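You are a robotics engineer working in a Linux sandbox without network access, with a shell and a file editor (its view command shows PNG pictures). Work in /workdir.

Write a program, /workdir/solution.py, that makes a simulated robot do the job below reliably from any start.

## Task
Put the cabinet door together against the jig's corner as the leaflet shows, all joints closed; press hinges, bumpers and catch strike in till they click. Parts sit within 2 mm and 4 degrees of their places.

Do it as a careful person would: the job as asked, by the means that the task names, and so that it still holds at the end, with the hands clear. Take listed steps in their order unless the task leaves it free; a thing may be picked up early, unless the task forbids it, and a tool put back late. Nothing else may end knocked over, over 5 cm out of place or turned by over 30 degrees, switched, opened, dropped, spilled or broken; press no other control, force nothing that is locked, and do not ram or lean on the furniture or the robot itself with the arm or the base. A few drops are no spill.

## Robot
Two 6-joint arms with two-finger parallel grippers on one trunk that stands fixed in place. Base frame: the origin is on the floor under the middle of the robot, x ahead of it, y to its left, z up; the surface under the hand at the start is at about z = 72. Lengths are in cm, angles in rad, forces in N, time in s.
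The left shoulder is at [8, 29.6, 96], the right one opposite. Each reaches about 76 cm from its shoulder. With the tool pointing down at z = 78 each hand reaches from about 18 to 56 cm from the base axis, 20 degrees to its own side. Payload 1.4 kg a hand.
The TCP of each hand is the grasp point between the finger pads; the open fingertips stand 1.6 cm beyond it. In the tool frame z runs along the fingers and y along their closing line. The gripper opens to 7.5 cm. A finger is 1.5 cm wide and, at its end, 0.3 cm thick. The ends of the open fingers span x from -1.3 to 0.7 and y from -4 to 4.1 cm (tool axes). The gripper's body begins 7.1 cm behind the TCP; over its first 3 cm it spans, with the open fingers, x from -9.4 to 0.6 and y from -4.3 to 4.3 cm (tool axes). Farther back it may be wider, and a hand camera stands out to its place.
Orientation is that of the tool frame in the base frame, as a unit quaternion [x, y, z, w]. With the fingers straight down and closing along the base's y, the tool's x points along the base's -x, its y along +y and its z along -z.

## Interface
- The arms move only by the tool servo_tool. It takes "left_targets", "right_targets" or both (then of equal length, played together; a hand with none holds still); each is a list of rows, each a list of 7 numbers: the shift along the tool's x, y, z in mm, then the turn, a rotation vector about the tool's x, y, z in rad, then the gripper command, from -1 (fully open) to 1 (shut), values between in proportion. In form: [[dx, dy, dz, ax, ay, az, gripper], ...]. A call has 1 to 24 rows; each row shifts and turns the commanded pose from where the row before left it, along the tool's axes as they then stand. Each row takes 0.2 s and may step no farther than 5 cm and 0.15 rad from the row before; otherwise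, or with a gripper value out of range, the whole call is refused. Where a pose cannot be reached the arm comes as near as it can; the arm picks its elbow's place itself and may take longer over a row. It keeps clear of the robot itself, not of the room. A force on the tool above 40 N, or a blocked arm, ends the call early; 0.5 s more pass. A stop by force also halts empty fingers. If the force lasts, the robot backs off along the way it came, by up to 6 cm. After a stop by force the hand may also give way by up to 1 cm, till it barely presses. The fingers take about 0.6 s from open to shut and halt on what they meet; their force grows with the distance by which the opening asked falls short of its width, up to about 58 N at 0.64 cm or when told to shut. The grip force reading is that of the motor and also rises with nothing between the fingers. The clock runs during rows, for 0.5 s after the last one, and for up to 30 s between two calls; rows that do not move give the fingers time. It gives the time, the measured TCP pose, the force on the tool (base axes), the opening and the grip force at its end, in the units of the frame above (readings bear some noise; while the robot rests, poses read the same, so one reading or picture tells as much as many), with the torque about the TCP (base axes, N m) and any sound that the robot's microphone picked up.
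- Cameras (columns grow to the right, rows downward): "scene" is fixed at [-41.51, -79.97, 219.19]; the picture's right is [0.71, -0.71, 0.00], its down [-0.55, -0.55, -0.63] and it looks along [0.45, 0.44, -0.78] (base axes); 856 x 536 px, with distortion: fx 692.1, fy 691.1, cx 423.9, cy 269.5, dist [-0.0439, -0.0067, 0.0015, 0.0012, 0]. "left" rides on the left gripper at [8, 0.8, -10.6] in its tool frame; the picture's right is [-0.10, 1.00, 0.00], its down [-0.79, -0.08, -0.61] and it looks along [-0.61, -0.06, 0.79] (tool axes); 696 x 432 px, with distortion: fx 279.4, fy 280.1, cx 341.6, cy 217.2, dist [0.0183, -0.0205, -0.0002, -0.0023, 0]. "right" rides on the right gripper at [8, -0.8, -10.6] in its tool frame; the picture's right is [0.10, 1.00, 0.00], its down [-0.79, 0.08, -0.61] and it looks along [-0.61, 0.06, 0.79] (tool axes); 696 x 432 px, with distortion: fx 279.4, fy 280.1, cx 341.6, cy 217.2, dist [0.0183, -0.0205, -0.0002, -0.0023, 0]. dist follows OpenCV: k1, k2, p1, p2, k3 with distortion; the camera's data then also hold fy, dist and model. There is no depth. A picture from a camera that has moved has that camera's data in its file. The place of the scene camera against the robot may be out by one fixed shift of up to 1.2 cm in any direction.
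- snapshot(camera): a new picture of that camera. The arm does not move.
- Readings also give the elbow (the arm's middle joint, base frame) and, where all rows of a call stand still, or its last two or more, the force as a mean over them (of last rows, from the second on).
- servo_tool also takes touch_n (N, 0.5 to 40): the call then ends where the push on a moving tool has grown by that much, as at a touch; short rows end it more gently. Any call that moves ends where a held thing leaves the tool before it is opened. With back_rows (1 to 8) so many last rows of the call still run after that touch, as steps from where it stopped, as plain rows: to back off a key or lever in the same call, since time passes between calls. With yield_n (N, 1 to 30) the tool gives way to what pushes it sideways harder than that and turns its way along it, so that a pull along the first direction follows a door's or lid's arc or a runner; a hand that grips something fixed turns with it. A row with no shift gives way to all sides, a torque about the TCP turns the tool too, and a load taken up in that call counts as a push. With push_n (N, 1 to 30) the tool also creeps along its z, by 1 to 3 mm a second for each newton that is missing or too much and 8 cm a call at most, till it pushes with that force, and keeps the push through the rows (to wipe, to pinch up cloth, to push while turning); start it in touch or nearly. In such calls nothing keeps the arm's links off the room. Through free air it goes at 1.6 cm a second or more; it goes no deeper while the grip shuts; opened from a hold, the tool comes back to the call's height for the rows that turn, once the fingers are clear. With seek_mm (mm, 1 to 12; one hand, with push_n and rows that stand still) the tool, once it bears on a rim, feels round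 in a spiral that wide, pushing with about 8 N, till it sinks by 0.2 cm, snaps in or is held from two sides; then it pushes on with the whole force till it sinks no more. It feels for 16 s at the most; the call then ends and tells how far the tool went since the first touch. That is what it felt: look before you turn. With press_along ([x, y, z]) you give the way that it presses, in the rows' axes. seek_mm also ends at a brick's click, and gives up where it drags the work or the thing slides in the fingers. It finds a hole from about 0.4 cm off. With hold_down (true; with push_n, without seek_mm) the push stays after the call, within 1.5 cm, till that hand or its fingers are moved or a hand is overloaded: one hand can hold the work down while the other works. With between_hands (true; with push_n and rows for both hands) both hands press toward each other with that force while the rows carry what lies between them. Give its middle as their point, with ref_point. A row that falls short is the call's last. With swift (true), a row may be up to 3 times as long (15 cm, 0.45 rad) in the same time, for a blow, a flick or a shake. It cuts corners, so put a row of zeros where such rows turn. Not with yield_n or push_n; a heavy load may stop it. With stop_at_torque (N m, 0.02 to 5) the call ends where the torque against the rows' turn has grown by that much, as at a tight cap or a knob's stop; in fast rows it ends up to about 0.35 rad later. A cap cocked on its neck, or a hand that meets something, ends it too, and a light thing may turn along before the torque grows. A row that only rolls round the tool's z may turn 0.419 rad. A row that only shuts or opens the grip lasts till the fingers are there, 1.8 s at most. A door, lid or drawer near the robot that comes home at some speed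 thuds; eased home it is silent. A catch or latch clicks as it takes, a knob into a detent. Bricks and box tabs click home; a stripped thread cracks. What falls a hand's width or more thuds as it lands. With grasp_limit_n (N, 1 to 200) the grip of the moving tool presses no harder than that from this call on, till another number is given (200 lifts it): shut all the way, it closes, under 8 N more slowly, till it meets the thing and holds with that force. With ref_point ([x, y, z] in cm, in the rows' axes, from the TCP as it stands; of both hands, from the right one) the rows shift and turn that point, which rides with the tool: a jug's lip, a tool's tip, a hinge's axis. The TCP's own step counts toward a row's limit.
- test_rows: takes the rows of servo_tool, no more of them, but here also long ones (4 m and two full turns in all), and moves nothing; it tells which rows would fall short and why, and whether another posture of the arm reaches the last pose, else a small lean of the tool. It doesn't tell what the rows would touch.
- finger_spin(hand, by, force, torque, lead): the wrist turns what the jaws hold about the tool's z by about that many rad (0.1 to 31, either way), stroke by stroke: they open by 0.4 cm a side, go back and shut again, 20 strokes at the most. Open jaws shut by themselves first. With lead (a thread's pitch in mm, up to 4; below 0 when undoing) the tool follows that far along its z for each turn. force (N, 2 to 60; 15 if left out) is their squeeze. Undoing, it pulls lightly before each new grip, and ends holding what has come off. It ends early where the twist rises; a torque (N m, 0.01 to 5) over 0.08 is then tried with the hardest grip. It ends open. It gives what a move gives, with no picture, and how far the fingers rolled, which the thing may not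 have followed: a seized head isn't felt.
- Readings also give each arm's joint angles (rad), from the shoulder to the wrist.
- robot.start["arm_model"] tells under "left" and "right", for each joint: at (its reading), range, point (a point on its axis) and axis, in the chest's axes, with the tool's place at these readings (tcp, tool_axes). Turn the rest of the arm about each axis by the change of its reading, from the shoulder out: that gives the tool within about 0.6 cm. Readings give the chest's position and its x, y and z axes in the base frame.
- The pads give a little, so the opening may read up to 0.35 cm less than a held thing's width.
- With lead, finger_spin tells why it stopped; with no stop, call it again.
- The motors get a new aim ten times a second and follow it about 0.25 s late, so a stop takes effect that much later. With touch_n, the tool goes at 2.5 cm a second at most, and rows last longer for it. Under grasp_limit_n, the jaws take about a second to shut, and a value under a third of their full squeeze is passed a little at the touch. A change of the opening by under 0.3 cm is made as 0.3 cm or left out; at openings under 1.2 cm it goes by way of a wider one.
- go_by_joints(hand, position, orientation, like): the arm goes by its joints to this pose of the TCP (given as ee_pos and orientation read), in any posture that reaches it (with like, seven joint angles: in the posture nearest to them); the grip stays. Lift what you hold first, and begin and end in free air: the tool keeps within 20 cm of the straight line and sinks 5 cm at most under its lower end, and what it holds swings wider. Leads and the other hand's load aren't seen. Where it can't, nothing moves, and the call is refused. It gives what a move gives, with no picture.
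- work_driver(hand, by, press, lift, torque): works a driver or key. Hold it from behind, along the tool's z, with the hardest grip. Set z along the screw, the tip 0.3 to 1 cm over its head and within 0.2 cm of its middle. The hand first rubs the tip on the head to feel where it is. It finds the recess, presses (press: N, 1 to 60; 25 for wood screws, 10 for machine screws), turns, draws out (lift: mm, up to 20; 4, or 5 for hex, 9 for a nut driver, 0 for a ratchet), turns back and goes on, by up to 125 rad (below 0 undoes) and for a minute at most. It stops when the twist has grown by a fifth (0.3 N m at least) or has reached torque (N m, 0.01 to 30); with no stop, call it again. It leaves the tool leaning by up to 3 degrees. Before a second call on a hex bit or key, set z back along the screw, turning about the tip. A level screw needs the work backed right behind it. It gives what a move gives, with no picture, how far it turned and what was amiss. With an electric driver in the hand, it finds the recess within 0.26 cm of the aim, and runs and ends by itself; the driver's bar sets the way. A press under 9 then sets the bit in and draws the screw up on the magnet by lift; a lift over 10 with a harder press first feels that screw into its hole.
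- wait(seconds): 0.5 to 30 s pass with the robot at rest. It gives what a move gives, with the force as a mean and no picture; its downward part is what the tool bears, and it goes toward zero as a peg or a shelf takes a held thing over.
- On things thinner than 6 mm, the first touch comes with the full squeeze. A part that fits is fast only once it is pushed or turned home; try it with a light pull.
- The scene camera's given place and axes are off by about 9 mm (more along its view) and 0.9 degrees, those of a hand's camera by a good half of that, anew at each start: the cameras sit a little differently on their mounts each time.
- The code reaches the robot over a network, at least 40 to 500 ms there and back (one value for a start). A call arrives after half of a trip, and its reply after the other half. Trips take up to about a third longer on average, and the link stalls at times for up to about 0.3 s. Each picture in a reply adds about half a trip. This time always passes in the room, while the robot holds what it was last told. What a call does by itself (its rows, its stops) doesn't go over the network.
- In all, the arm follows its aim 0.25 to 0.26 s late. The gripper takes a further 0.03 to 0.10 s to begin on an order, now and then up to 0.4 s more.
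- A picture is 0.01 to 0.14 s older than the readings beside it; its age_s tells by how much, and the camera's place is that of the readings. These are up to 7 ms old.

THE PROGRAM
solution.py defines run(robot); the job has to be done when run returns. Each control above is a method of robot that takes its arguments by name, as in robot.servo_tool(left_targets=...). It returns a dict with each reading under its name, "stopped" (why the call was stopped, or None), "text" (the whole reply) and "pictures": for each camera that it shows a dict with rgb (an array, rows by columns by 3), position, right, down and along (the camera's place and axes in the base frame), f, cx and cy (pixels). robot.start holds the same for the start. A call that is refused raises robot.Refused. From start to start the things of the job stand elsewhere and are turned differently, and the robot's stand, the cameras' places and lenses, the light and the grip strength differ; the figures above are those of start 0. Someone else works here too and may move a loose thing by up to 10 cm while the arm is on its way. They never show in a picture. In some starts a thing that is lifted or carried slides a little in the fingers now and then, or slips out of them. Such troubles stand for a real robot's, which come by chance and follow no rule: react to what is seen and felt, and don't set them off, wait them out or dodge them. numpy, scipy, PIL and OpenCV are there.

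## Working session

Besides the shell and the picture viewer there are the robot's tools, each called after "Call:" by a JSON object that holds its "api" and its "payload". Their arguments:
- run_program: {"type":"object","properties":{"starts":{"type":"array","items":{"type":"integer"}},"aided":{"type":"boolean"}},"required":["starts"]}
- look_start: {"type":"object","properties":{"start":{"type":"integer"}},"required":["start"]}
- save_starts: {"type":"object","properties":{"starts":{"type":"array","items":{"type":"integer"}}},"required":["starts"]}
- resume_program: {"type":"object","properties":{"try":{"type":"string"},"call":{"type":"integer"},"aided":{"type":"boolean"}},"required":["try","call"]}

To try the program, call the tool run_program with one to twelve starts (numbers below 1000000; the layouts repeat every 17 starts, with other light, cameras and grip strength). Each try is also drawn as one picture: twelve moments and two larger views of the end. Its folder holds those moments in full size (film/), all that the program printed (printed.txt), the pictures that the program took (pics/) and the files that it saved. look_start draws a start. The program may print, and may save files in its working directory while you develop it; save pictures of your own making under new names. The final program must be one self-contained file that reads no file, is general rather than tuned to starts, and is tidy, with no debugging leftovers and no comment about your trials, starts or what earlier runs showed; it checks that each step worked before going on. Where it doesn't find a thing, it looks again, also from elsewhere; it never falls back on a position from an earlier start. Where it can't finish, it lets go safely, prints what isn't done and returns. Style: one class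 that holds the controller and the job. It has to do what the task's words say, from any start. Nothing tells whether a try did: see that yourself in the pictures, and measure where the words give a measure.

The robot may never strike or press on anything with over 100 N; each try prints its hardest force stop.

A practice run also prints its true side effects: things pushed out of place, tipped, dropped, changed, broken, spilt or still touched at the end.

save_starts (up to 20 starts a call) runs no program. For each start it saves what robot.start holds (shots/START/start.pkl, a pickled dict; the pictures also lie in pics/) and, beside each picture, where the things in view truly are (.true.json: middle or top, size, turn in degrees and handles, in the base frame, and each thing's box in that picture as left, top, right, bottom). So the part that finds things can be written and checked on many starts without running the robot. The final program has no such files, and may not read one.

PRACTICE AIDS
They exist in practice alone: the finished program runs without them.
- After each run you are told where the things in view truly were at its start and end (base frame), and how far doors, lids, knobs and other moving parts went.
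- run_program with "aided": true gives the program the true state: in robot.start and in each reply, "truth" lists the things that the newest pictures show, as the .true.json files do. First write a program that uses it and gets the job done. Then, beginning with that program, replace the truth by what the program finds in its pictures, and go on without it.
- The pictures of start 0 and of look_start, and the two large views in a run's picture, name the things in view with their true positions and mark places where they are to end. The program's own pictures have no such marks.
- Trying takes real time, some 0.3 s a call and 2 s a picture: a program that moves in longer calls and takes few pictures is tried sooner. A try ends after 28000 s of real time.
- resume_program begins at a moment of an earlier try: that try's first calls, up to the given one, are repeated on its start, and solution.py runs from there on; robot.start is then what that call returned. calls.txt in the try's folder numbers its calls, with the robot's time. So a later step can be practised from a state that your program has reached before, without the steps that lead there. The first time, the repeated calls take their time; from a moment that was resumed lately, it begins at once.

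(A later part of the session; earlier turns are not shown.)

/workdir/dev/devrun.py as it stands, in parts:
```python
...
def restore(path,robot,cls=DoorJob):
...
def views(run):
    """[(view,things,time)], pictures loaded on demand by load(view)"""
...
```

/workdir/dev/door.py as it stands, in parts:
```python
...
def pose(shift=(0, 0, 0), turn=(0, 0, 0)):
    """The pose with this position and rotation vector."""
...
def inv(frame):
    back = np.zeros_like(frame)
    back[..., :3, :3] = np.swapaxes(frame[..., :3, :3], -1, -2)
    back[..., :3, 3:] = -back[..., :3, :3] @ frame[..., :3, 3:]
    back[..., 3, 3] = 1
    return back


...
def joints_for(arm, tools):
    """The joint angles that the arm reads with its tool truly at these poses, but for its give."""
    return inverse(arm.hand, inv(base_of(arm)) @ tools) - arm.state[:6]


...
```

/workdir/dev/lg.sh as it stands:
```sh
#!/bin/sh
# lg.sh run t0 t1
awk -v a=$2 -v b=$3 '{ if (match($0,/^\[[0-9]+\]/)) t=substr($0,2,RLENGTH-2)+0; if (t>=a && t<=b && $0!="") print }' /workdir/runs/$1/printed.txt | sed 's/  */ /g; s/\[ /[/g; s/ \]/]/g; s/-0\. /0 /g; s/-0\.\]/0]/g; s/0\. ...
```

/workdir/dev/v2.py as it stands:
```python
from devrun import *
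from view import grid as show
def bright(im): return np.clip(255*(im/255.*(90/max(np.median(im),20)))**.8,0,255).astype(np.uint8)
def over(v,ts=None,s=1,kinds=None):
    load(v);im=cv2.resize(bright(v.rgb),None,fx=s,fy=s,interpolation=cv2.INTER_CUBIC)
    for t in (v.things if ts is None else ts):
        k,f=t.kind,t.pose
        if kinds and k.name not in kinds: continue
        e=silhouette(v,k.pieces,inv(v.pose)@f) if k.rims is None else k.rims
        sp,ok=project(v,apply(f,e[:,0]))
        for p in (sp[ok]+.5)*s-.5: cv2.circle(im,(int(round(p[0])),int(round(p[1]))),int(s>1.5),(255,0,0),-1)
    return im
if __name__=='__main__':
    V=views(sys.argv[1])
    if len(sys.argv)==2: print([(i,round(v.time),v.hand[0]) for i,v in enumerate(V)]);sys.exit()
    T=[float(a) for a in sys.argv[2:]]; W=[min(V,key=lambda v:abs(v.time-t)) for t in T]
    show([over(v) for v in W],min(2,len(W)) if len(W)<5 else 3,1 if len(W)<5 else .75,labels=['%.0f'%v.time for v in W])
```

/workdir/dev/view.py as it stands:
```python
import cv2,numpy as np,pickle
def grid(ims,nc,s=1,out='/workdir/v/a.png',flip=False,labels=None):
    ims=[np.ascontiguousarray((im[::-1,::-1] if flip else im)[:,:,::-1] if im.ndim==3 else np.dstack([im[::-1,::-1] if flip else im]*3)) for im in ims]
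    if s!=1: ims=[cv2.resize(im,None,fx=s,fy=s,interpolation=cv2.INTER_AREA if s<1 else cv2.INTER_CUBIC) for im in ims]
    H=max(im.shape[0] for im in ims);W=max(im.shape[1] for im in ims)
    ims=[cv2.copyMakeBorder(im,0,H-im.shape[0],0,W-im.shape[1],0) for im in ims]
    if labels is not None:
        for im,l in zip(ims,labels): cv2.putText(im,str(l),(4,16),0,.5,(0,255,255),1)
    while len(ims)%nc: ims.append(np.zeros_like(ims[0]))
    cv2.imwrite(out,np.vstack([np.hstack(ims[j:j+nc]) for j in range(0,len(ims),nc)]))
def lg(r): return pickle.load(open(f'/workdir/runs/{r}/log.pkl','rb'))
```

```bash
cd /workdir; sh dev/lg.sh 045_start88 2110 2690 170
```

```text
[2112] plan hinge r 8.7 = 3.2+1.0+4.5+0.0 GOAL [-2.2 -22. 1.9] 1.0 z [-0.01 0.5 -0.87] [0.5 0 -0.87] cam -0.5 -0.5 w 1.7 2.8 
[2122] fit hinge 0.93 0.69 [-0.06 0.06 0.3 -0.01 0.01 0.01] [-16.41 -48.54 0.9]
[2134] closed 1.71 [-0.08 0.03 -0.05 0 0 0.]
[2138] fit hinge 0.82 0.55 [0 -0.04 0.15 0.04 0 0] [-16.4 -48.5 4.92]
[2138] in hand True 1.71 [0.39 -0.01 4.65]
[2144] fit hinge 0.13 0.8 [-0.21 -0.02 0.04 0 0.03 0.] [-2.91 -22.25 4.92]
[2144] in hand False 1.71 [0.39 -0.01 4.65]
[2156] fit hinge stile 0.9 0.9 [0.43 0.03 -0.2 0 0.01 0.] [-2.32 -13.99 0.75]
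[2156] fit hinge 0.64 0.55 [0 0 0 0 0 0.] [-3.18 -22.31 2.91]
[2156] at [-1.43 0.05 0] way [0.97 0.26 0.] turn [0.13 -0.58 -0.28]
[2166] touched 0 [-1.14 0.14 0.01] -0.01
[2175] swept [-1.01 0.12 -0.31] 0.31
[2177] wiggled 3.5 [-0.88 0.21 -0.03] 0.03
[2179] wiggled 5 [-0.92 0.16 -0.09] 0.09
[2182] wiggled 6 [-0.61 0.15 -0.06] 0.06
[2193] swept [-0.88 0.17 -0.53] 0.53
[2194] press 6 [0.19 0.02 0.62] [-1.1, 0.0, 8.1]
[2196] press 10 [0.27 0.18 0.61] [0.8, 0.5, 11.0]
[2197] press 13 [0.2 -0.02 0.5] [-2.8, -0.8, 15.3]
[2198] press 17 [0.18 0.28 0.46] [0.2, -0.5, 18.5]
 [2200.2] TEXT stopped in row 3 (right hand): the arm was blocked; the commanded pose is now the measured one
[2200] STOPPED stopped in row 3 (right hand): the arm was blocked; the commanded pose is now the measured one
[2201] press 20 [0.08 0.03 0.71] [-8.2, -4.5, -0.6]
[2207] fingertips 1 [0.42 0 -0.91] 8.1
[2214] fit hinge stile 0.39 0.39 [0.6 0.16 -0.19 0 0 0.02] [-3.04 -13.92 0.76]
[2214] fit hinge 0.08 0.32 [-0.22 -0.06 -0.05 0 0 0.] [-3.37 -22.14 1.85]
[2242] fit hinge 0.2 0.13 [-0.06 -0.11 -0.05 0 0 0.] [-3.2 -22.18 1.85]
[2242] FAILED RuntimeError("the hinge isn't in its hole")
[2264] again hinge 0.18 [-3.19 -22.26 1.78]
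[2264] find hinge 0.39 [-2.3 -21.82 3.48] [0.97 -0.03 -0.22]
[2277] close 0.43 [-1.79 -22.18 3.2] [0.93 0.2 -0.32]
[2277] find hinge 0.27 [-2.43 -22.6 3.6] [0.97 -0.01 -0.23]
[2277] find hinge 0.26 [-3.58 -21.64 3.24] [0.03 0.01 1.]
[2277] find hinge 0.24 [-2.91 -21.2 3.71] [0.89 0.41 -0.18]
[2334] find hinge 0.37 [-2.46 -21.74 4.05] [0.99 0 -0.16]
[2348] close 0.43 [-2.02 -21.74 3.76] [0.99 -0.02 -0.15]
[2348] find hinge 0.31 [-27.16 -24.2 1.07] [0.43 -0.87 -0.25]
[2362] close 0.22 [-30.64 -26.49 1.35] [-0.12 -0.93 -0.35]
[2362] find hinge 0.31 [-21.22 -28.31 1.82] [0.01 0.92 -0.39]
[2372] close 0.07 [-20.94 -26.53 3.33] [0.05 0.98 -0.2]
[2372] find hinge 0 [-1.27 -65. 1.] [-0.03 0.03 1.]
[2424] find hinge 0.57 [-1.94 -65.41 0.48] [-0.04 0.04 1.]
[2438] close 0 [-1.53 -63.56 0.88] [-0.02 0.03 1.]
[2438] find hinge 0.42 [-2.05 -21.82 3.3] [0.96 -0.2 -0.22]
[2449] close 0.39 [-1.9 -22.01 3.62] [0.98 0.01 -0.21]
[2449] find hinge 0.41 [-23.74 -24.71 1.96] [-0.07 0.98 -0.21]
[2462] close 0.04 [-20.55 -20.21 3.41] [0.06 -0.05 1.]
[2462] find hinge 0 [-2.86 -69.13 13.4] [0 0 1.]
[2462] FAILED RuntimeError('no hinge is seen')
[2474] again hinge 0.19 [-3.18 -22.35 1.63]
[2474] find hinge 0.41 [-1.71 -21.84 3.84] [0.98 0.02 -0.21]
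[2485] close 0.42 [-1.5 -21.84 3.84] [0.97 -0.04 -0.24]
[2485] find hinge 0.3 [-2.64 -21.99 3.89] [-0.98 -0.04 -0.17]
[2485] find hinge 0.28 [-2.08 -20.94 3.62] [0.96 0.17 -0.21]
[2485] find hinge 0.26 [-3.52 -21. 3.78] [0.45 -0.87 -0.19]
[2539] find hinge 0.41 [-2.4 -21.72 3.89] [0.98 -0.03 -0.18]
[2552] close 0.44 [-1.94 -21.74 3.6] [0.99 -0.04 -0.16]
[2552] find hinge 0.33 [-30.19 -23.02 2.13] [0.93 -0.29 -0.23]
[2568] close 0.41 [-32.48 -19.72 0.14] [0 -0.03 1.]
[2568] find hinge 0.23 [-24.36 -24.15 1.76] [0.42 -0.87 -0.26]
[2568] find hinge 0 [-1.23 -64.99 0.8] [-0.06 0.02 1.]
[2621] find hinge 0.58 [-1.98 -65.51 0.55] [-0.07 0.07 1.]
[2636] close 0 [-1.37 -63.58 0.81] [0.06 0.02 1.]
[2636] find hinge 0.42 [-1.97 -21.85 3.22] [0.96 -0.18 -0.22]
[2647] close 0.43 [-1.69 -22.26 2.93] [0.95 0.18 -0.27]
[2647] find hinge 0.35 [-24.42 -19.13 1.73] [0.02 -0.98 -0.17]
[2660] close 0.07 [-21.04 -25.69 3.92] [-0.13 0.92 -0.36]
[2660] find hinge 0.0 [-4.16 -67.83 13.4] [0 0 1.]
[2660] plan hinge l inf = inf+2.2+inf+0.0 GOAL [-3.1 -22.1 1.9] 1.0 z [0.84 0.18 -0.51] [-0.26 0 0.97] cam 0.9 0.3 w 1.7 0.6 
[2660] plan hinge l inf = inf+2.2+inf+0.0 GOAL [-3.1 -22.1 1.9] 1.0 z [0.84 0.18 -0.51] [-0.26 0 0.97] cam 0.9 0.3 w 1.7 0.6 
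[2660] loosen [20.46 20.68 20.82 21.11 21.34 21.78] [[-0.0, -3.5], [-1.3, -3.2], [-1.3, 3.2], [0.0, 3.5], [-0.0, -5.0], [-2.5, -2.5]]
[2660] fingertips 1 [0.36 0.01 -0.93] 10.1
[2676] fit hinge 0.22 0.17 [0.04 0.19 0 0 0 0.] [-1.66 -22.07 2.93]
[2682] touched -0.8680014878164561 4.840022 [0.47 1.17 0.8 0.75 1.72 1.26]
[2686] dragged [0 -3.5 0.] [-1.04 -4.3 -2.02 -0.02 0.05 0.]
```

```bash
cd /workdir; sh dev/lg.sh 045_start88 838 1140 170
```

```text
[838] plan rail l 16.0 = 1.4+1.4+1.1+12.1 stage [-24. -18.6 1.] 1.0 z [0.48 -0.13 -0.87] [0 -0.5 -0.87] cam -0.5 -0.5 w 5.0 1.9 
[852] fit rail 0.93 0.93 [0.22 0.1 0 0 0 0.01] [1.55 25.55 0.35]
[855] fit rail 0.94 0.94 [0.07 0.01 0 0 0 0.] [1.62 25.56 0.35]
[865] closed 4.93 [-0.06 0.03 -0.08 0 0 0.]
[869] fit rail 0.75 0.75 [-0.2 0.04 0.05 0 -0.01 0] [1.17 25.57 3.86]
[869] in hand True 4.93 [-0.66 0.01 1.08]
[879] slid 0.48>0.54 [0 -0.12 -0.06 0 0 0]
[879] fit rail 0.48 0.48 [-0.02 -0.21 0.06 0.01 0 0] [-24.29 -18.57 3.75]
[879] in hand True 4.93 [-0.88 0.03 1.01]
[887] put 0.07 [0.01 -0.12 0.07 0 0 0]
[892] plan rail r 4.1 = 1.2+1.7+1.2+0.0 GOAL [-13.2 -27.2 1.] 1.0 z [0 0.13 -0.99] [0.13 0 -0.99] cam -0.1 -0.1 w 5.0 1.9 
[910] fit rail 0.92 0.92 [0.08 0.24 0 0 0 0] [-23.91 -18.49 0.95]
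[913] restless 0.16401219466857123
[914] fit rail 0.94 0.94 [0 0.03 0 0 0 0.] [-23.9 -18.46 0.95]
[924] closed 4.9 [0.03 0.01 0.1 0 0 0]
[928] fit rail 0.87 0.87 [-0.01 -0.06 0.19 0 0 0.] [-23.96 -18.6 4.94]
[928] in hand True 4.9 [0.3 0.01 1.9]
[934] fit rail 0.74 0.74 [-0.05 -0.02 0 0 0 0.] [-13.37 -27.28 3.87]
[934] in hand True 4.9 [0.25 -0.01 1.9]
[940] put 0.02 [-0.11 -0.07 0.02 0 0.01 0.]
[946] anchor 0.88 [0.15 0.12 0.16 -0.2 0.25 -0.13]
[946] fit rail 0.92 0.92 [-0.12 -0.16 0 0 0 0.] [-13.45 -27.47 0.95]
[946] push rail [1. 0 0.] right cost 2.9 tool [0.26 0 -0.97] [0 -1. 0] aside 0 travel 1.95
[963] pushed [0.14 -0.02 0.16 0 0 0]
[968] anchor 0.59 [0.01 -0.02 0.09 -0.44 -0.17 0.06]
[968] slid 0.46>0.71 [0 0.04 0 0 0 -0.02]
[968] fit rail 0.71 0.46 [0.08 0.13 0 0 0 -0.02] [-11.42 -27.34 0.95]
[968] push rail [0 1. 0.] right cost 3.0 tool [-0.07 0.25 -0.97] [-0.97 -0.26 0] aside 0 travel 1.74
[990] anchor 0.85 [0.06 -0.39 0.14 -0.14 0.14 0.15]
[992] short 0.03 [0.01 -0.14 0.21]
[997] anchor 0.75 [0.1 -0.36 0.03 0.3 -0.45 -0.12]
[997] fit rail 0.65 0.65 [-0.01 -0.62 0 0 0 0] [-11.42 -26.25 0.95]
[997] push rail [1. 0 0.] right cost 2.7 tool [0.26 0 -0.97] [0 -1. 0] aside 0 travel -0.08
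[1014] pushed [0.13 -0.15 0.27 0 0 0]
[1020] anchor 0.67 [0.06 0.06 0.05 -0.45 0.18 -0.05]
[1020] slid 0.38>0.42 [-1.03 -0.09 0 0 0 0.02]
[1020] fit rail 0.38 0.38 [0.05 0.01 0 0 0 0.06] [-11.37 -26.23 0.95]
[1028] anchor 0.76 [0.01 0.08 0.1 -0.5 0.51 -0.02]
[1028] anchor 0.82 [0.08 -0.03 0.24 -0.73 0.3 -0.1]
[1028] fit rail 0.74 0.74 [-0.04 0.22 0 0 0 0.02] [-11.47 -26.03 0.95]
[1028] SEATED rail [0.03 -0.43 0 0 0 0.2]
[1038] anchor 0.92 [0.08 0.16 0.13 -0.57 0.47 -0.39]
[1038] anchor 0.72 [-0.01 0.02 0.04 -0.5 -0.03 -0.14]
[1038] fit rail 0.82 0.82 [0.05 -0.03 0 0 0 0] [-11.42 -26.06 0.95]
[1038] SEATED rail [0.08 -0.46 0 0 0 0.04]
[1038] push rail [1. 0 0.] right cost 2.4 tool [0.26 0 -0.97] [0 -1. 0] aside 0 travel -0.08
[1052] pushed [0.19 0.02 0.22 0 0 0]
[1058] anchor 0.71 [0.08 0.07 0.09 -0.38 0.21 -0.1]
[1058] slid 0.43>0.43 [0 -0.07 0 0 0 0.01]
[1058] fit rail 0.43 0.43 [-0.06 -0.13 0 0 0 0.04] [-11.48 -26.19 0.95]
[1066] anchor 0.76 [0.02 0.07 0.1 -0.45 0.43 -0.02]
[1066] anchor 0.78 [0.1 -0.08 0.26 -0.69 0.29 -0.15]
[1066] fit rail 0.74 0.74 [-0.05 0.02 0 0 0 0.] [-11.47 -26.04 0.95]
[1066] push rail [0 1. 0.] right cost 3.4 tool [-0.07 0.25 -0.97] [-0.97 -0.26 0] aside 0 travel 0.44
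[1082] anchor 0.85 [0.05 -0.44 0.15 -0.12 0.18 0.08]
[1084] short 0.14 [-0.09 -0.14 -0.14]
[1086] short -0.08 [0.23 -0.02 0.18]
[1090] anchor 0.77 [0.01 -0.47 0.32 -0.17 0.26 -0.16]
[1090] slid 0.38>0.88 [0.02 -0.05 0 0 0 0.04]
[1090] fit rail 0.88 0.38 [0.17 -0.58 0 0 0 0] [-11.31 -26.18 0.95]
[1090] push rail [1. 0 0.] right cost 2.7 tool [0.26 0 -0.97] [0 -1. 0] aside 0 travel -0.19
[1112] pushed [0.15 -0.02 0.14 0 0 -0.01]
[1118] anchor 0.69 [0.08 0.05 0.08 -0.4 0.32 -0.07]
[1118] slid 0.39>0.42 [-0.93 -0.02 0 0 0 0.]
[1118] fit rail 0.39 0.39 [-0.15 -0.02 0 0 0 0.06] [-11.45 -26.2 0.95]
[1127] anchor 0.77 [0.04 0.06 0.11 -0.55 0.37 -0.04]
[1127] anchor 0.76 [0.13 -0.17 0.34 -0.64 0.02 -0.09]
[1127] consensus 0.59>0.59
[1127] slid 0.59>0.63 [0 -0.28 -0.05 -0.19 0.01 0.]
[1127] fit rail 0.59 0.59 [-0.15 0.25 0 0 0 0.01] [-11.45 -25.93 0.95]
[1127] SEATED rail [0.05 -0.33 0 0 0 0.39]
[1136] anchor 0.92 [0.09 0.17 0.13 -0.52 0.48 -0.34]
[1136] anchor 0.71 [0.02 0.03 0.02 -0.43 0.1 -0.11]
[1136] fit rail 0.85 0.85 [0.01 -0.03 0 0 0 -0.01] [-11.44 -25.96 0.95]
[1136] SEATED rail [0.06 -0.36 0 0 0 0.01]
[1136] FAILED RuntimeError("the rail doesn't go home")
```

```bash
cd /workdir; sh dev/lg.sh 045_start139 1722 1792 150; cd dev; python3 v2.py 045_start88 2138 2144 2156 2214 2242 2264
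```

```text
[1723] plan hinge r 8.6 = 3.2+1.0+4.4+0.0 GOAL [-2.2 -22. 1.9] 1.0 z [0 0.5 -0.87] [0.5 0 -0.87] cam -0.5 -0.5 w 1.7 2.8 
[1733] fit hinge 1.03 0.89 [-0.16 0.01 0.49 0.01 0.01 -0.01] [-16.44 -48.49 1.09]
[1745] closed 1.73 [-0.01 0 -0.04 0 0 0]
[1749] fit hinge 0.91 0.89 [0.04 -0.03 0.12 0 -0.01 0.] [-16.32 -48.56 4.9]
[1749] in hand True 1.73 [0.23 0.01 4.67]
[1757] fit hinge 0.32 0.84 [0.03 0 -0.03 0 0 0.] [-2.44 -22.29 3.56]
[1757] in hand False 1.73 [0.23 0.01 4.67]
[1769] fit hinge stile 0.91 0.91 [0.2 0.06 -0.16 -0.01 0.01 0] [-2.55 -13.94 0.79]
[1769] fit hinge 0.53 0.69 [0.2 0 0 0 0 0.] [-2.85 -22.21 2.98]
[1769] at [-0.84 -0.06 0.] way [0.97 0.26 0.] turn [0.43 -0.78 0.12]
[1777] touched 0 [-0.14 0.18 0.1] -0.10
[1782] swept [0.22 0.01 -0.87] 0.87
[1784] press 6 [0.11 0.17 0.03] [-3.5, -1.3, 6.2]
[1785] press 9 [0.3 0.12 0.04] [0.4, 0.4, 9.9]
[1787] press 12 [0.2 0.21 -0.06] [2.2, 0.9, 12.2]
[1788] press 15 [0.22 0.17 -0.11] [2.7, 1.5, 15.2]
 [1790.3] TEXT heard: snap | stopped in row 3 (right hand): the arm was blocked; the commanded pose is now the measured one
[1790] STOPPED stopped in row 3 (right hand): the arm was blocked; the commanded pose is now the measured one
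[1792] press 18 [0.04 0.05 -0.03] [-6.8, -4.9, -0.3]
CHECKPOINT h2 call 874 t 1798.9
 cpu 109 rss 349
```

View /workdir/v/a.png

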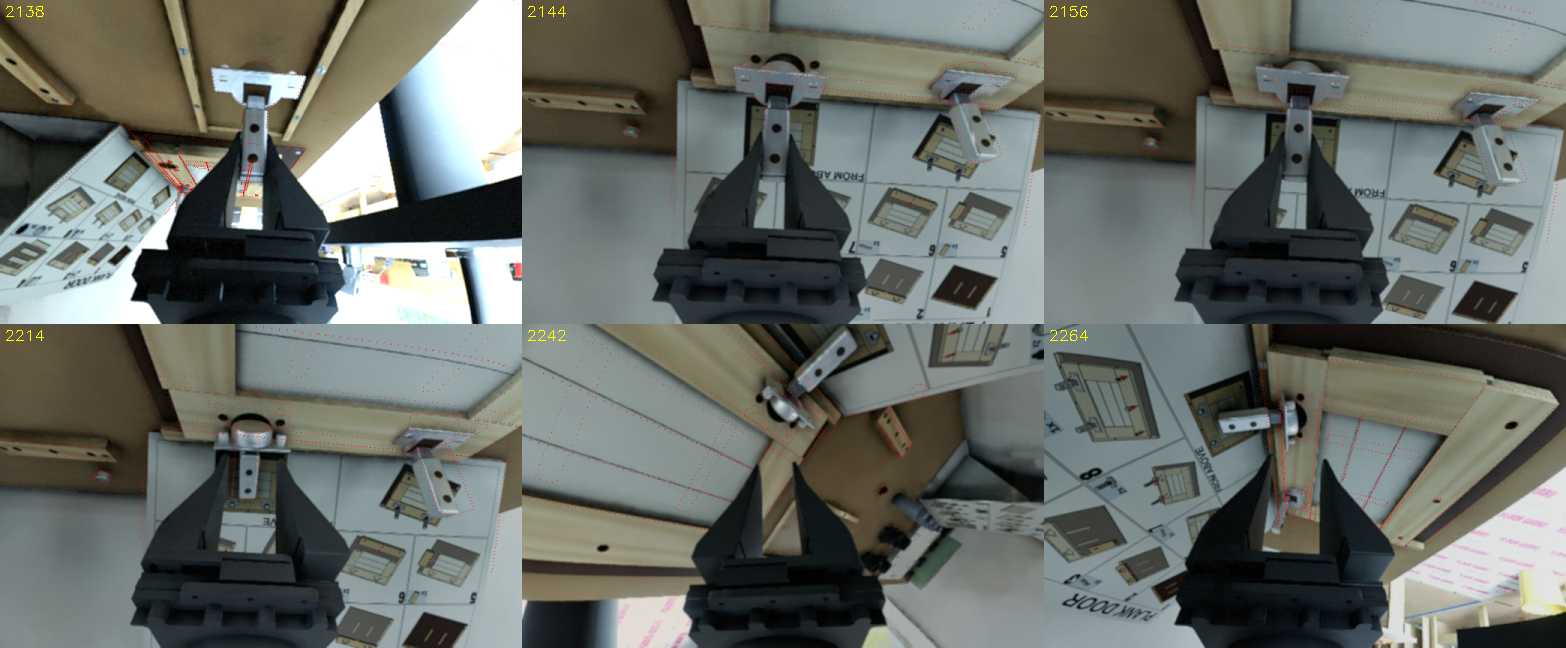

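```bash
cd /workdir/dev; cat > e49.py <<'EOF'
from devrun import *
for run,ts in (('045_start88',(2138,2144,2156,2214)),('045_start139',(1749,1757,1769))):
    V=views(run);j=restore(f'/workdir/runs/{run}/ck_h1.pkl',None)
    print(run,j.right.state[:6],j.right.state[24:30])
    for t in ts:
        v=min(V,key=lambda v:abs(v.time-t));tool=v.pose@inv(v.mount)
        print(t,v.joints.round(3),tool[:3,3],tool[:3,2],[ (d,joints_for(j.right,pose(d)@tool)[2].round(2)) for d in ([0,0,0],[.5,0,0],[1,0,0],[1.5,0,0],[1,0,-1],[1,0,1.2],[1.5,0,1.2])])
EOF
python3 e49.py; grep -n "" ../runs/045_start88/calls.txt | awk '$0 ~ /21[4-9][0-9]\./' | head -40
```

```text
045_start88 [-0.    0.01  0.    0.07 -0.   -0.07] [-59.08 -19.59 -72.62  -0.01  -0.    -0.  ]
2138 [-0.11  0.57  1.75  0.83  1.04 -1.66] [-16.37 -48.26   9.58] [-0.02  0.5  -0.87] [([0, 0, 0], np.float64(1.75)), ([0.5, 0, 0], np.float64(1.72)), ([1, 0, 0], np.float64(1.69)), ([1.5, 0, 0], np.float64(1.67)), ([1, 0, -1], np.float64(1.71)), ([1, 0, 1.2], np.float64(1.67)), ([1.5, 0, 1.2], np.float64(1.65))]
2144 [0.51 1.12 0.75 0.74 1.79 0.53] [ -2.3  -22.26   9.53] [ 0.47  0.   -0.88] [([0, 0, 0], np.float64(0.75)), ([0.5, 0, 0], np.float64(0.68)), ([1, 0, 0], np.float64(0.6)), ([1.5, 0, 0], np.float64(0.49)), ([1, 0, -1], np.float64(0.64)), ([1, 0, 1.2], np.float64(0.55)), ([1.5, 0, 1.2], np.float64(0.41))]
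2156 [0.51 1.1  0.86 0.65 1.8  0.54] [ -2.8  -22.33   7.7 ] [ 0.47  0.   -0.88] [([0, 0, 0], np.float64(0.86)), ([0.5, 0, 0], np.float64(0.8)), ([1, 0, 0], np.float64(0.74)), ([1.5, 0, 0], np.float64(0.67)), ([1, 0, -1], np.float64(0.76)), ([1, 0, 1.2], np.float64(0.71)), ([1.5, 0, 1.2], np.float64(0.64))]
2214 [0.52 1.12 0.81 0.71 1.78 0.55] [ -3.7  -21.59   7.35] [ 0.43  0.01 -0.9 ] [([0, 0, 0], np.float64(0.82)), ([0.5, 0, 0], np.float64(0.76)), ([1, 0, 0], np.float64(0.69)), ([1.5, 0, 0], np.float64(0.61)), ([1, 0, -1], np.float64(0.71)), ([1, 0, 1.2], np.float64(0.65)), ([1.5, 0, 1.2], np.float64(0.56))]
045_start139 [-0.   -0.    0.01  0.07 -0.   -0.07] [-59.42 -19.76 -72.61  -0.01   0.    -0.  ]
1749 [-0.13  0.58  1.74  0.84  1.03 -1.66] [-16.3  -48.4    9.58] [-0.01  0.51 -0.86] [([0, 0, 0], np.float64(1.74)), ([0.5, 0, 0], np.float64(1.72)), ([1, 0, 0], np.float64(1.69)), ([1.5, 0, 0], np.float64(1.66)), ([1, 0, -1], np.float64(1.7)), ([1, 0, 1.2], np.float64(1.67)), ([1.5, 0, 1.2], np.float64(1.64))]
1757 [0.51 1.12 0.81 0.67 1.8  0.53] [ -2.14 -22.24   8.25] [ 0.48 -0.   -0.88] [([0, 0, 0], np.float64(0.81)), ([0.5, 0, 0], np.float64(0.75)), ([1, 0, 0], np.float64(0.68)), ([1.5, 0, 0], np.float64(0.6)), ([1, 0, -1], np.float64(0.71)), ([1, 0, 1.2], np.float64(0.65)), ([1.5, 0, 1.2], np.float64(0.56))]
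1769 [0.52 1.04 0.97 0.55 1.81 0.53] [ -2.85 -22.21   7.83] [ 0.5   0.01 -0.86] [([0, 0, 0], np.float64(0.98)), ([0.5, 0, 0], np.float64(0.93)), ([1, 0, 0], np.float64(0.88)), ([1.5, 0, 0], np.float64(0.83)), ([1, 0, -1], np.float64(0.9)), ([1, 0, 1.2], np.float64(0.86)), ([1.5, 0, 1.2], np.float64(0.8))]
1199:1199 2143.1 s servo_tool
1200:1200 2144.3 s wait
1201:1201 2144.7 s snapshot
1202:1202 2146.4 s servo_tool
1203:1203 2147.7 s servo_tool
1204:1204 2149.0 s servo_tool
1205:1205 2150.3 s servo_tool
1206:1206 2151.6 s servo_tool
1207:1207 2152.9 s servo_tool
1208:1208 2155.1 s servo_tool
1209:1209 2156.3 s wait
1210:1210 2156.5 s snapshot
1211:1211 2158.0 s servo_tool
1212:1212 2163.6 s servo_tool
1213:1213 2166.1 s servo_tool
1214:1214 2167.4 s servo_tool
1215:1215 2172.9 s servo_tool
1216:1216 2174.6 s servo_tool
1217:1217 2176.8 s servo_tool
1218:1218 2178.9 s servo_tool
1219:1219 2181.8 s servo_tool
1220:1220 2187.4 s servo_tool
1221:1221 2192.7 s servo_tool
1222:1222 2194.4 s servo_tool
1223:1223 2195.8 s servo_tool
1224:1224 2197.1 s servo_tool
1225:1225 2198.4 s servo_tool
```

```bash
cd /workdir/dev; python3 v2.py 045_start88 990 997 1082 1090; cp ../v/a.png ../v/b.png
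```

```text
(no output)
```

View /workdir/v/b.png

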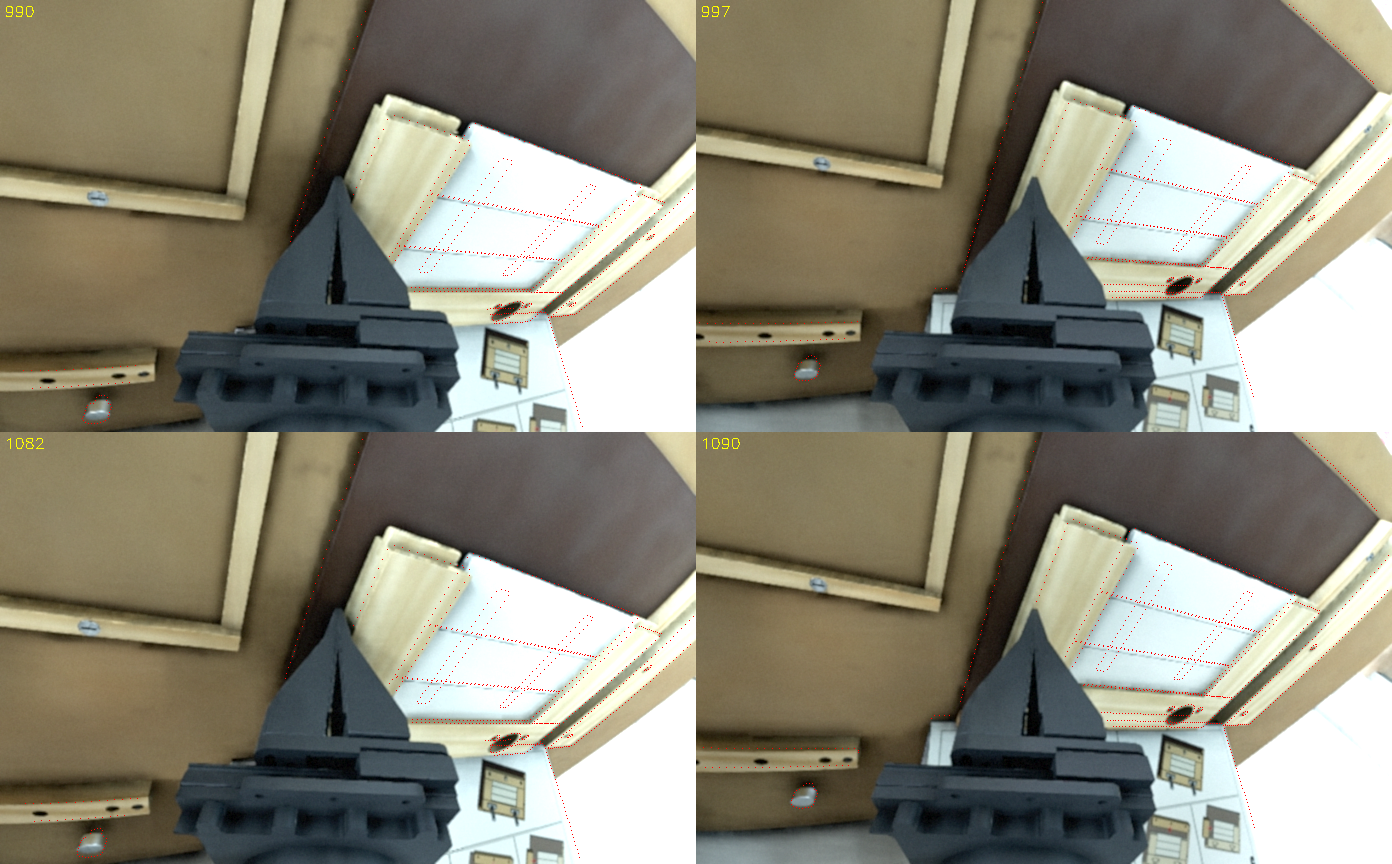

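```bash
cd /workdir/dev; for d in src_bak1 src_bak2 src_bak3 src_bak4 src_bak6 src_bak8; do echo $d; grep -h -A1 "RAIL, pose(\[-11.5, -25" $d/*.py | head -2; grep -h "grooves" $d/*.py | head -2; done; cd ../runs; for r in 04[2-5]_*; do echo "== $r"; awk '/push rail \[0\. 1\. 0\.\]/{n++; if(n>=2){p=6}} p>0{print; p--}' $r/printed.txt | grep -v TEXT | sed 's/  */ /g' | grep -v "^.* push" | cut -c1-75 | tr '\n' ' ' | cut -c1-420; echo; grep "SEATED rail" $r/printed.txt | tail -1; done 2>/dev/null | cut -c1-420 | head -120
```

```text
src_bak1
src_bak2
src_bak3
src_bak4
src_bak6
        (RAIL, pose([-11.5, -25.5, 0.95], np.pi * Z), [[-1.2, -1.7, 0]], [(X, 4), (Y, 0), (X, 5)]),
        (CATCH_STILE, pose([-20.25, -14, 0.95]), [[-1.55, -0.5, 0]], [(Y, 5), (X, 5)])]
# The grooves are deeper than the planks need, so a push of no force is stopped by sight; each plank moves the last one on.
src_bak8
        (RAIL, pose([-11.5, -25.5, 0.95], np.pi * Z), [[-1.2, -1.7, 0]], [(X, 4), (Y, 0), (X, 5)]),
        (CATCH_STILE, pose([-20.25, -14, 0.95]), [[-1.55, -0.5, 0]], [(Y, 5), (X, 5)])]
# The grooves are deeper than the planks need, so a push of no force is stopped by sight; each plank moves the last one on.
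== 042_start100
[1344] anchor 0.87 [ 0.01 -0.01 0.02 0.14 0.43 0.02] [1346] short 0.06 [-0.1 0.03 -0.07] [1347] short 0.10 [ 0.14 -0.06 0.12] [1349] short 0.00 [ 0.12 -0.03 -0.01] [1353] anchor 0.89 [-0.02 -0.09 0.02 0.27 0.33 -0.13] 

[1374] SEATED rail [ 0.02 -0.04  0.    0.    0.    0.26]
== 042_start101
[925] anchor 0.88 [ 0.01 0.01 0.03 0.13 0.14 -0.3 ] [927] short 0.27 [-0.01 -0.15 -0.02] [928] short 0.05 [-0.06 -0.12 -0.01] [930] short -0.12 [-0.08 -0.01 0.11] [934] anchor 0.90 [-0.08 -0.03 0.08 0.09 -0.1 -0.36] 

[2048] SEATED rail [-0.    0.22  0.    0.    0.    0.13]
== 042_start85
[908] anchor 0.86 [-0.06 -0.03 0. 0.17 0.17 -0.14] [910] short 0.21 [-0.04 -0.13 0.21] [911] short -0.02 [-0.01 -0.05 -0.07] [916] anchor 0.90 [-0.1 -0.06 0.07 0.32 -0.02 -0.14] [916] fit rail 0.93 0.93 [ 0.1 0.08 0. 0. 0. -0.01] [-11.48 -25.52 0.95] 

[2220] SEATED rail [-0.11  0.03  0.    0.    0.    0.15]
== 042_start86
[1078] anchor 0.85 [ 0.03 -0.02 0.2 -0.48 0.11 -0.15] [1081] short 0.17 [ 0.16 -0.04 0.01] [1082] short 0.03 [ 0.12 -0.02 0.02] [1087] anchor 0.84 [ 0.09 -0.04 0.19 -0.55 0.22 -0.16] [1087] slid 0.58>0.59 [-0. 0.01 0. 0. 0. 0. ] [1191] anchor 0.89 [ 0.04 -0.04 0.15 -0.38 0.22 -0.13] [1194] short -0.00 [ 0.03 0.11 -0.08] [1199] anchor 0.87 [ 0.08 -0.01 0.19 -0.4 0.29 -0.14] [1199] fit rail 0.83 0.83 [-0. -0.54 0. 0. 0

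[2368] SEATED rail [0.   0.   0.   0.   0.   0.22]
== 042_start88
[1000] anchor 0.82 [ 0.09 -0.39 0.12 -0.06 0.06 0.18] [1003] short -0.12 [0.16 0.01 0.27] [1008] anchor 0.81 [ 0.12 -0.34 0.06 0.29 -0.35 -0.11] [1008] fit rail 0.86 0.86 [-0.02 -0.5 0. 0. 0. 0. ] [-11.47 -26.1 0.95] 

[1040] SEATED rail [ 0.01 -0.25  0.    0.    0.    0.28]
== 042_start89
[1138] anchor 0.80 [-0.04 -0.1 0.1 -0.42 -0.34 -0.38] [1140] short 0.10 [-0.01 0.01 -0.09] [1142] short -0.04 [0.04 0.07 0.06] [1146] anchor 0.81 [ 0.05 0. 0.11 -0.33 -0.07 -0.14] [1146] slid 0.56>0.55 [0. 0. 0. 0. 0. 0.01] 

[2346] SEATED rail [ 0.04 -0.02  0.    0.    0.    0.23]
== 042_start90
[1097] anchor 0.88 [ 0.07 -0.13 -0.05 0.14 0.08 -0.12] [1100] short 0.19 [ 0.07 -0.14 -0.01] [1101] short 0.03 [ 0.12 -0.12 -0.01] [1107] anchor 0.90 [ 0.07 -0.11 -0.01 0.22 0.06 -0.18] [1107] fit rail 0.93 0.93 [-0.01 0.11 0. 0. 0. -0. ] [-11.49 -25.52 0.95] 

[2210] SEATED rail [-0.04  0.06  0.    0.    0.    0.02]
== 042_start91

[593] SEATED rail [-0.02  0.03  0.    0.    0.   -0.24]
== 042_start99
[1120] anchor 0.89 [ 0.11 0.08 -0.03 0.03 -0.09 -0.06] [1122] short 0.29 [-0.25 -0.1 0. ] [1123] short 0.12 [-0.28 -0.14 -0.02] [1124] short 0.07 [-0.25 -0.18 -0.02] [1126] short 0.03 [-0.16 -0.19 -0.05] [2004] anchor 0.86 [ 0.02 -0.09 0.22 -0.39 0.66 -0.16] [2006] short 0.06 [-0. 0.02 0.14] [2007] short -0.04 [0.12 0.06 0.17] [2011] anchor 0.85 [ 0.07 -0.03 0.17 -0.34 0.5 -0.21] [2011] fit rail 0.33 0.33 [ 0. -0.06 

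[2020] SEATED rail [-0.12  0.02  0.    0.    0.   -0.03]
== 043_start103

== 043_start104

== 043_start105

== 043_start108

== 043_start109

== 043_start117

== 043_start122

== 044_start104

== 044_start105

== 044_start122

== 044_start88

== 045_start121
[1021] anchor 0.86 [ 0.05 -0.02 0.07 -0.36 0.12 -0.14] [1023] short 0.08 [0.03 0. 0.03] [1024] short 0.05 [ 0.01 -0.03 0.04] [1026] short 0.03 [ 0. -0.07 0.05] [1031] anchor 0.85 [ 0. 0.01 0.04 -0.22 0.21 -0.24] 

[1064] SEATED rail [0.04 0.05 0.   0.   0.   0.17]
== 045_start125
[1076] anchor 0.70 [ 0. -0.1 0.09 -0.34 0.17 0.01] [1077] short -0.01 [0.2 0.09 0.11] [1082] anchor 0.71 [-0.02 -0.06 -0.02 -0.11 -0.1 -0.25] [1082] fit rail 0.77 0.77 [ 0. 0.14 0. 0. 0. -0.02] [-11.5 -25.46 0.95] 

[2229] SEATED rail [ 0.07 -0.06  0.    0.    0.    0.03]
== 045_start126
[821] anchor 0.87 [ 0.18 0.11 0.01 -0.36 -0.03 -0.03] [823] short 0.17 [0.15 0.04 0.08] [824] short 0.12 [ 0.03 -0.03 -0.01] [826] short 0.05 [ 0.04 -0.04 -0.03] [827] short -0.07 [-0.01 0.02 -0. ] 

[1978] SEATED rail [ 0.02  0.27  0.    0.    0.   -0.25]
== 045_start129
[953] anchor 0.79 [ 0.04 0.01 -0.03 0.1 0.02 -0.14] [955] short 0.28 [-0.03 -0.16 -0.12] [956] short -0.03 [-0.06 -0.05 -0.06] [960] anchor 0.91 [ 0.01 -0.03 -0.05 -0.08 -0.23 -0.13] [960] fit rail 0.93 0.93 [-0.08 0.13 0. 0. 0. -0.01] [-11.57 -25.47 0.95] 

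[2003] SEATED rail [ 0.1  -0.01  0.    0.    0.    0.14]
== 045_start132
[783] anchor 0.86 [-0.01 0. 0.02 0.14 0.14 -0.23] [785] short 0.00 [ 0.14 0.1 -0.09] [789] anchor 0.89 [-0.06 -0.04 0.04 0.15 0.09 -0.26] [789] fit rail 0.92 0.92 [-0.02 0.09 0. 0. 0. -0.01] [-11.5 -25.52 0.95] 

[1773] SEATED rail [-0.03  0.02  0.    0.    0.   -0.04]
== 045_start134
[926] anchor 0.89 [ 0.01 0.02 0.04 0.19 0.28 -0.21] [928] short 0.31 [-0.03 -0.18 0.07] [929] short 0.01 [ 0.02 -0.1 0.02] [934] anchor 0.90 [ 0.02 -0.01 0.06 0.2 0.15 -0.3 ] [934] fit rail 0.92 0.92 [-0.01 0.09 0. 0. 0. -0.02] [-11.5 -25.52 0.95] 

[1891] SEATED rail [0.09 0.   0.   0.   0.   0.25]
== 045_start139
[1070] anchor 0.75 [ 0.24 -0.2 0.17 -0.32 0.11 0.16] [1073] short -0.02 [0.24 0.01 0.13] [1078] anchor 0.64 [ 0.25 -0.09 0.22 -0.47 0.23 -0.08] [1078] fit rail 0.8 0.8 [-0.03 -0.05 0. 0. 0. -0.02] [-11.5 -25.65 0.95] 

[1105] SEATED rail [-0.09 -0.21  0.    0.    0.   -0.79]
== 045_start77
[1058] anchor 0.85 [-0.02 -0.07 0.01 0.15 0.19 -0.07] [1061] short 0.18 [ 0.03 -0.14 0.02] [1062] short 0.02 [-0.1 -0.12 0.01] [1068] anchor 0.78 [-0.09 -0.13 0.07 0.07 0.06 -0.07] [1068] fit rail 0.92 0.92 [ 0.09 0.12 0. 0. 0. -0.02] [-11.52 -25.51 0.95] 

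[2311] SEATED rail [-0.04 -0.05  0.    0.    0.   -0.08]
== 045_start88
[990] anchor 0.85 [ 0.06 -0.39 0.14 -0.14 0.14 0.15] [992] short 0.03 [ 0.01 -0.14 0.21] [997] anchor 0.75 [ 0.1 -0.36 0.03 0.3 -0.45 -0.12] [997] fit rail 0.65 0.65 [-0.01 -0.62 0. 0. 0. -0. ] [-11.42 -26.25 0.95] [1082] anchor 0.85 [ 0.05 -0.44 0.15 -0.12 0.18 0.08] [1084] short 0.14 [-0.09 -0.14 -0.14] [1086] short -0.08 [ 0.23 -0.02 0.18] [1090] anchor 0.77 [ 0.01 -0.47 0.32 -0.17 0.26 -0.16] [1090] slid 0.38>0.8

[1617] SEATED rail [ 0.07 -0.3   0.    0.    0.   -0.  ]
```

```bash
cd /workdir/runs; cat ../dev/ins2.py; for r in 04[0-5]_*; do awk -v r=$r '/plan hinge [lr] .*GOAL/ && !/stile/{on=1; s=""} /plan (catch|bumper|plank|rail|hinge stile)/{on=0} on&&/fit hinge stile/&&!d{s=s" ST"$7 $8} on&&/ at \[/{s=s" |"} on&&/(swept|wiggled)/{gsub(/\[ /,"["); l=$0; sub(/.*(swept|wiggled [0-9.]+) \[/,"",l); split(l,a," "); s=s" "($2=="swept"?"s":"w") $NF "@" a[1]} on&&/ press /{n++; } on&&/heard: snap/{s=s" SNAP"} on&&/fingertips/{s=s" tips"} on&&/(CHECKPOINT|FAILED)/{print r, s; on=0}' $r/printed.txt; done | cut -c1-260
```

```text
import sys,re,glob
for f in sorted(sum((glob.glob(f'/workdir/runs/{p}*/printed.txt') for p in sys.argv[1:]),[])):
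    cur=None;out=[]
    for l in open(f):
        w=l.split()
        if ' plan ' in l and 'GOAL' in l: last=l
        m=re.search(r'\] +at \[(.*?)\] way \[(.*?)\]',l)
        if m:
            if cur is None:
                z=re.search(r' z \[.*?\] \[(.*?)\]',last).group(1).split()
                cur=[last.split()[2][:3],'z(%s)'%','.join('%.1f'%float(x) for x in z),'w'+last.split(' w ')[1].split()[0],'way%.1f'%float(m.group(2).split()[0])]
            cur.append('|')
        elif cur is not None:
            if ' swept ' in l: cur.append('s%s@%.1f'%(w[-1],float(re.search(r'swept \[ *(\S+)',l).group(1))))
            elif ' wiggled ' in l: cur.append(w[-1])
            elif 'snap' in l: cur.append('SNAP')
            elif 'fingertips' in l or 'FAILED' in l or 'CHECKPOINT' in l:
                cur.append('F' if 'FAILED' in l else '');out.append(' '.join(cur)[:260]);cur=None
    print(f.split('/')[3]);print('\n'.join('   '+o for o in out if not o.startswith('hin')))
040_start51  ST[0.04 | s-0.06]@-0.38 s-0.83]@0.03 tips ST[0.020.05 SNAP
040_start51  ST[0.02 | s-0.88]@0.1 SNAP
040_start55  ST[0.05 | s-0.26]@0.05 w-1.02]@[1443] SNAP
040_start55  ST[0.16 | s-0.03]@-0.19 s-0.91]@0.08 SNAP
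040_start56  ST[0.01 | s-0.62]@0.1 SNAP
040_start56  ST[0.05 | s-0.11]@0.23 s-0.66]@0.18 tips ST[0.05 SNAP
040_start57  ST[0.14 | s-0.87]@0.36 tips ST[0.120.16 SNAP
040_start57  ST[0.08 | s-0.15]@0.17 w-0.97]@[1728] SNAP
040_start63 
040_start63  ST[0.08 | s-0.81]@0.04 SNAP
040_start67  ST[0. | s-0.88]@0.07 SNAP
040_start67  ST[-0.020. | s-0.42]@0.17 w-0.95]@[1680] SNAP
041_start76  ST[0.04 | s-0.24]@0.1 w-0.91]@[1454] SNAP
041_start76  ST[0.06 | s-0.91]@0.05 SNAP
041_start77  ST[0.06 | s-0.03]@-0.2 s]@0.06 tips ST[0.05 SNAP
041_start77  ST[0.13 | s-0.62]@0.12 SNAP
041_start79  ST[0.02 | s-0.05]@-0.19 s-0.64]@0.08 tips ST[0.03 SNAP
041_start79  ST[0.04 | s-0.64]@0.1 SNAP
041_start80  ST[0.07 | s-0.02]@-0.14 s-0.71]@0.11 SNAP
041_start80  ST[0.08 | s-0.73]@0.18 SNAP
041_start81  ST[0.03 | s0.02]@-0.37 s0.05]@0.27 ST[-0.020.06 | s-0.08]@-0.29 s-0.87]@0.09 tips ST[0.02 SNAP
041_start81  ST[-0.02-0.03 | s-0.88]@0.12 SNAP
041_start83  ST[0.01 | s-0.08]@-0.26 s-0.84]@0.09 tips ST[0.04 SNAP
041_start83  ST[0.06 | s]@0.14 w-0.91]@[1386] SNAP
042_start100  ST[-0.060.03 | s0.69@0.09 tips ST[0.02 SNAP
042_start100  ST[0.06 | s0.90@0.08 SNAP
042_start101  ST[0.02 | s0.09@0.14 s0.12@0.14 w0.91@0.03 SNAP
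042_start101  ST[0.02 | s0.01@-0.06 s-0.02@0.35 w-0.12@0.31 w-0.02@0.24 w0.01@0.07 s-0.01@0.37 w-0.05@0.26 w0.00@0.27 w-0.04@0.11 ST[0.01 | s0.86@0.1 SNAP
042_start85  ST[0.03 | s0.10@-0.26 s0.85@0.05 tips ST[0.020.04 SNAP
042_start85  ST[-0.-0.02 | s0.78@0.17 SNAP
042_start86  ST[0.16 | s0.89@0.13 tips ST[0.110.22 SNAP
042_start86  ST[0.14 | s0.92@0.12 SNAP
042_start88  ST[0.02 | s0.94@0.21 tips ST[0.20.02 SNAP
042_start88 
042_start89  ST[0.05 | s0.95@0.13 SNAP
042_start89  ST[0.15 | s0.72@0.08 SNAP
042_start90  ST[0.1 | s0.71@0.1 SNAP
042_start90  ST[0.14 | s0.71@0.11 SNAP
042_start99  ST[0.07 | s0.02@-0.14 s0.87@0.01 SNAP
042_start99  ST[0.02 | s0.86@0.1 SNAP
043_start105  tips tips tips tips tips
043_start122  tips
044_start122  tips
045_start121  ST[0.05 | s0.86@0.05 SNAP
045_start121  ST[0.21 | s0.89@0.12 tips ST[0.37 SNAP
045_start125  ST[0.06 | s0.79@0.22 tips ST[0.09 SNAP
045_start125  ST[0.04 | s0.03@-0.28 s0.19@0.11 w0.94@0.06 tips ST[0.04 SNAP
045_start126  ST[0.03 | s0.83@-0.04 SNAP
045_start126  ST[0.17 | s0.10@-0.1 s0.90@0.11 SNAP
045_start129  ST[0.08 | s0.07@-0.21 s0.82@0.1 tips ST[0.08 SNAP
045_start129  ST[0.06 | s0.81@0.13 SNAP
045_start132  ST[0.03 | s0.76@0.06 SNAP
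045_start132  ST[0.02 | s0.01@0.01 s-0.01@0.26 w-0.02@0.16 w-0.01@0.29 w0.02@0.13 s-0.01@0.27 w-0.03@0.13 w0.03@0.26 w0.04@0.12 ST[0.03 | s0.96@0.11 tips ST[0.02 SNAP
045_start134  ST[-0.030.06 | s0.85@0.03 tips ST[0.020.09 SNAP
045_start134  ST[0.05 | s0.78@0.14 SNAP
045_start139  ST[-0.030.14 | s0.60@0.11 tips ST[-0.040.05 SNAP
045_start139  ST[0.2 | s0.87@0.22 SNAP
045_start77  ST[0.06 | s0.05@-0.3 s0.70@0.05 tips ST[0.01 SNAP
045_start77  ST[0.05 | s0.00@-0.13 s0.24@0.19 w0.98@0.01 SNAP
045_start88  ST[0.04 | s0.90@0.1 tips ST[0.12 SNAP
045_start88  ST[0.43 | s0.31@-1.01 w0.03@-0.88 w0.09@-0.92 w0.06@-0.61 s0.53@-0.88 tips ST[0.6
045_start88  tips
```

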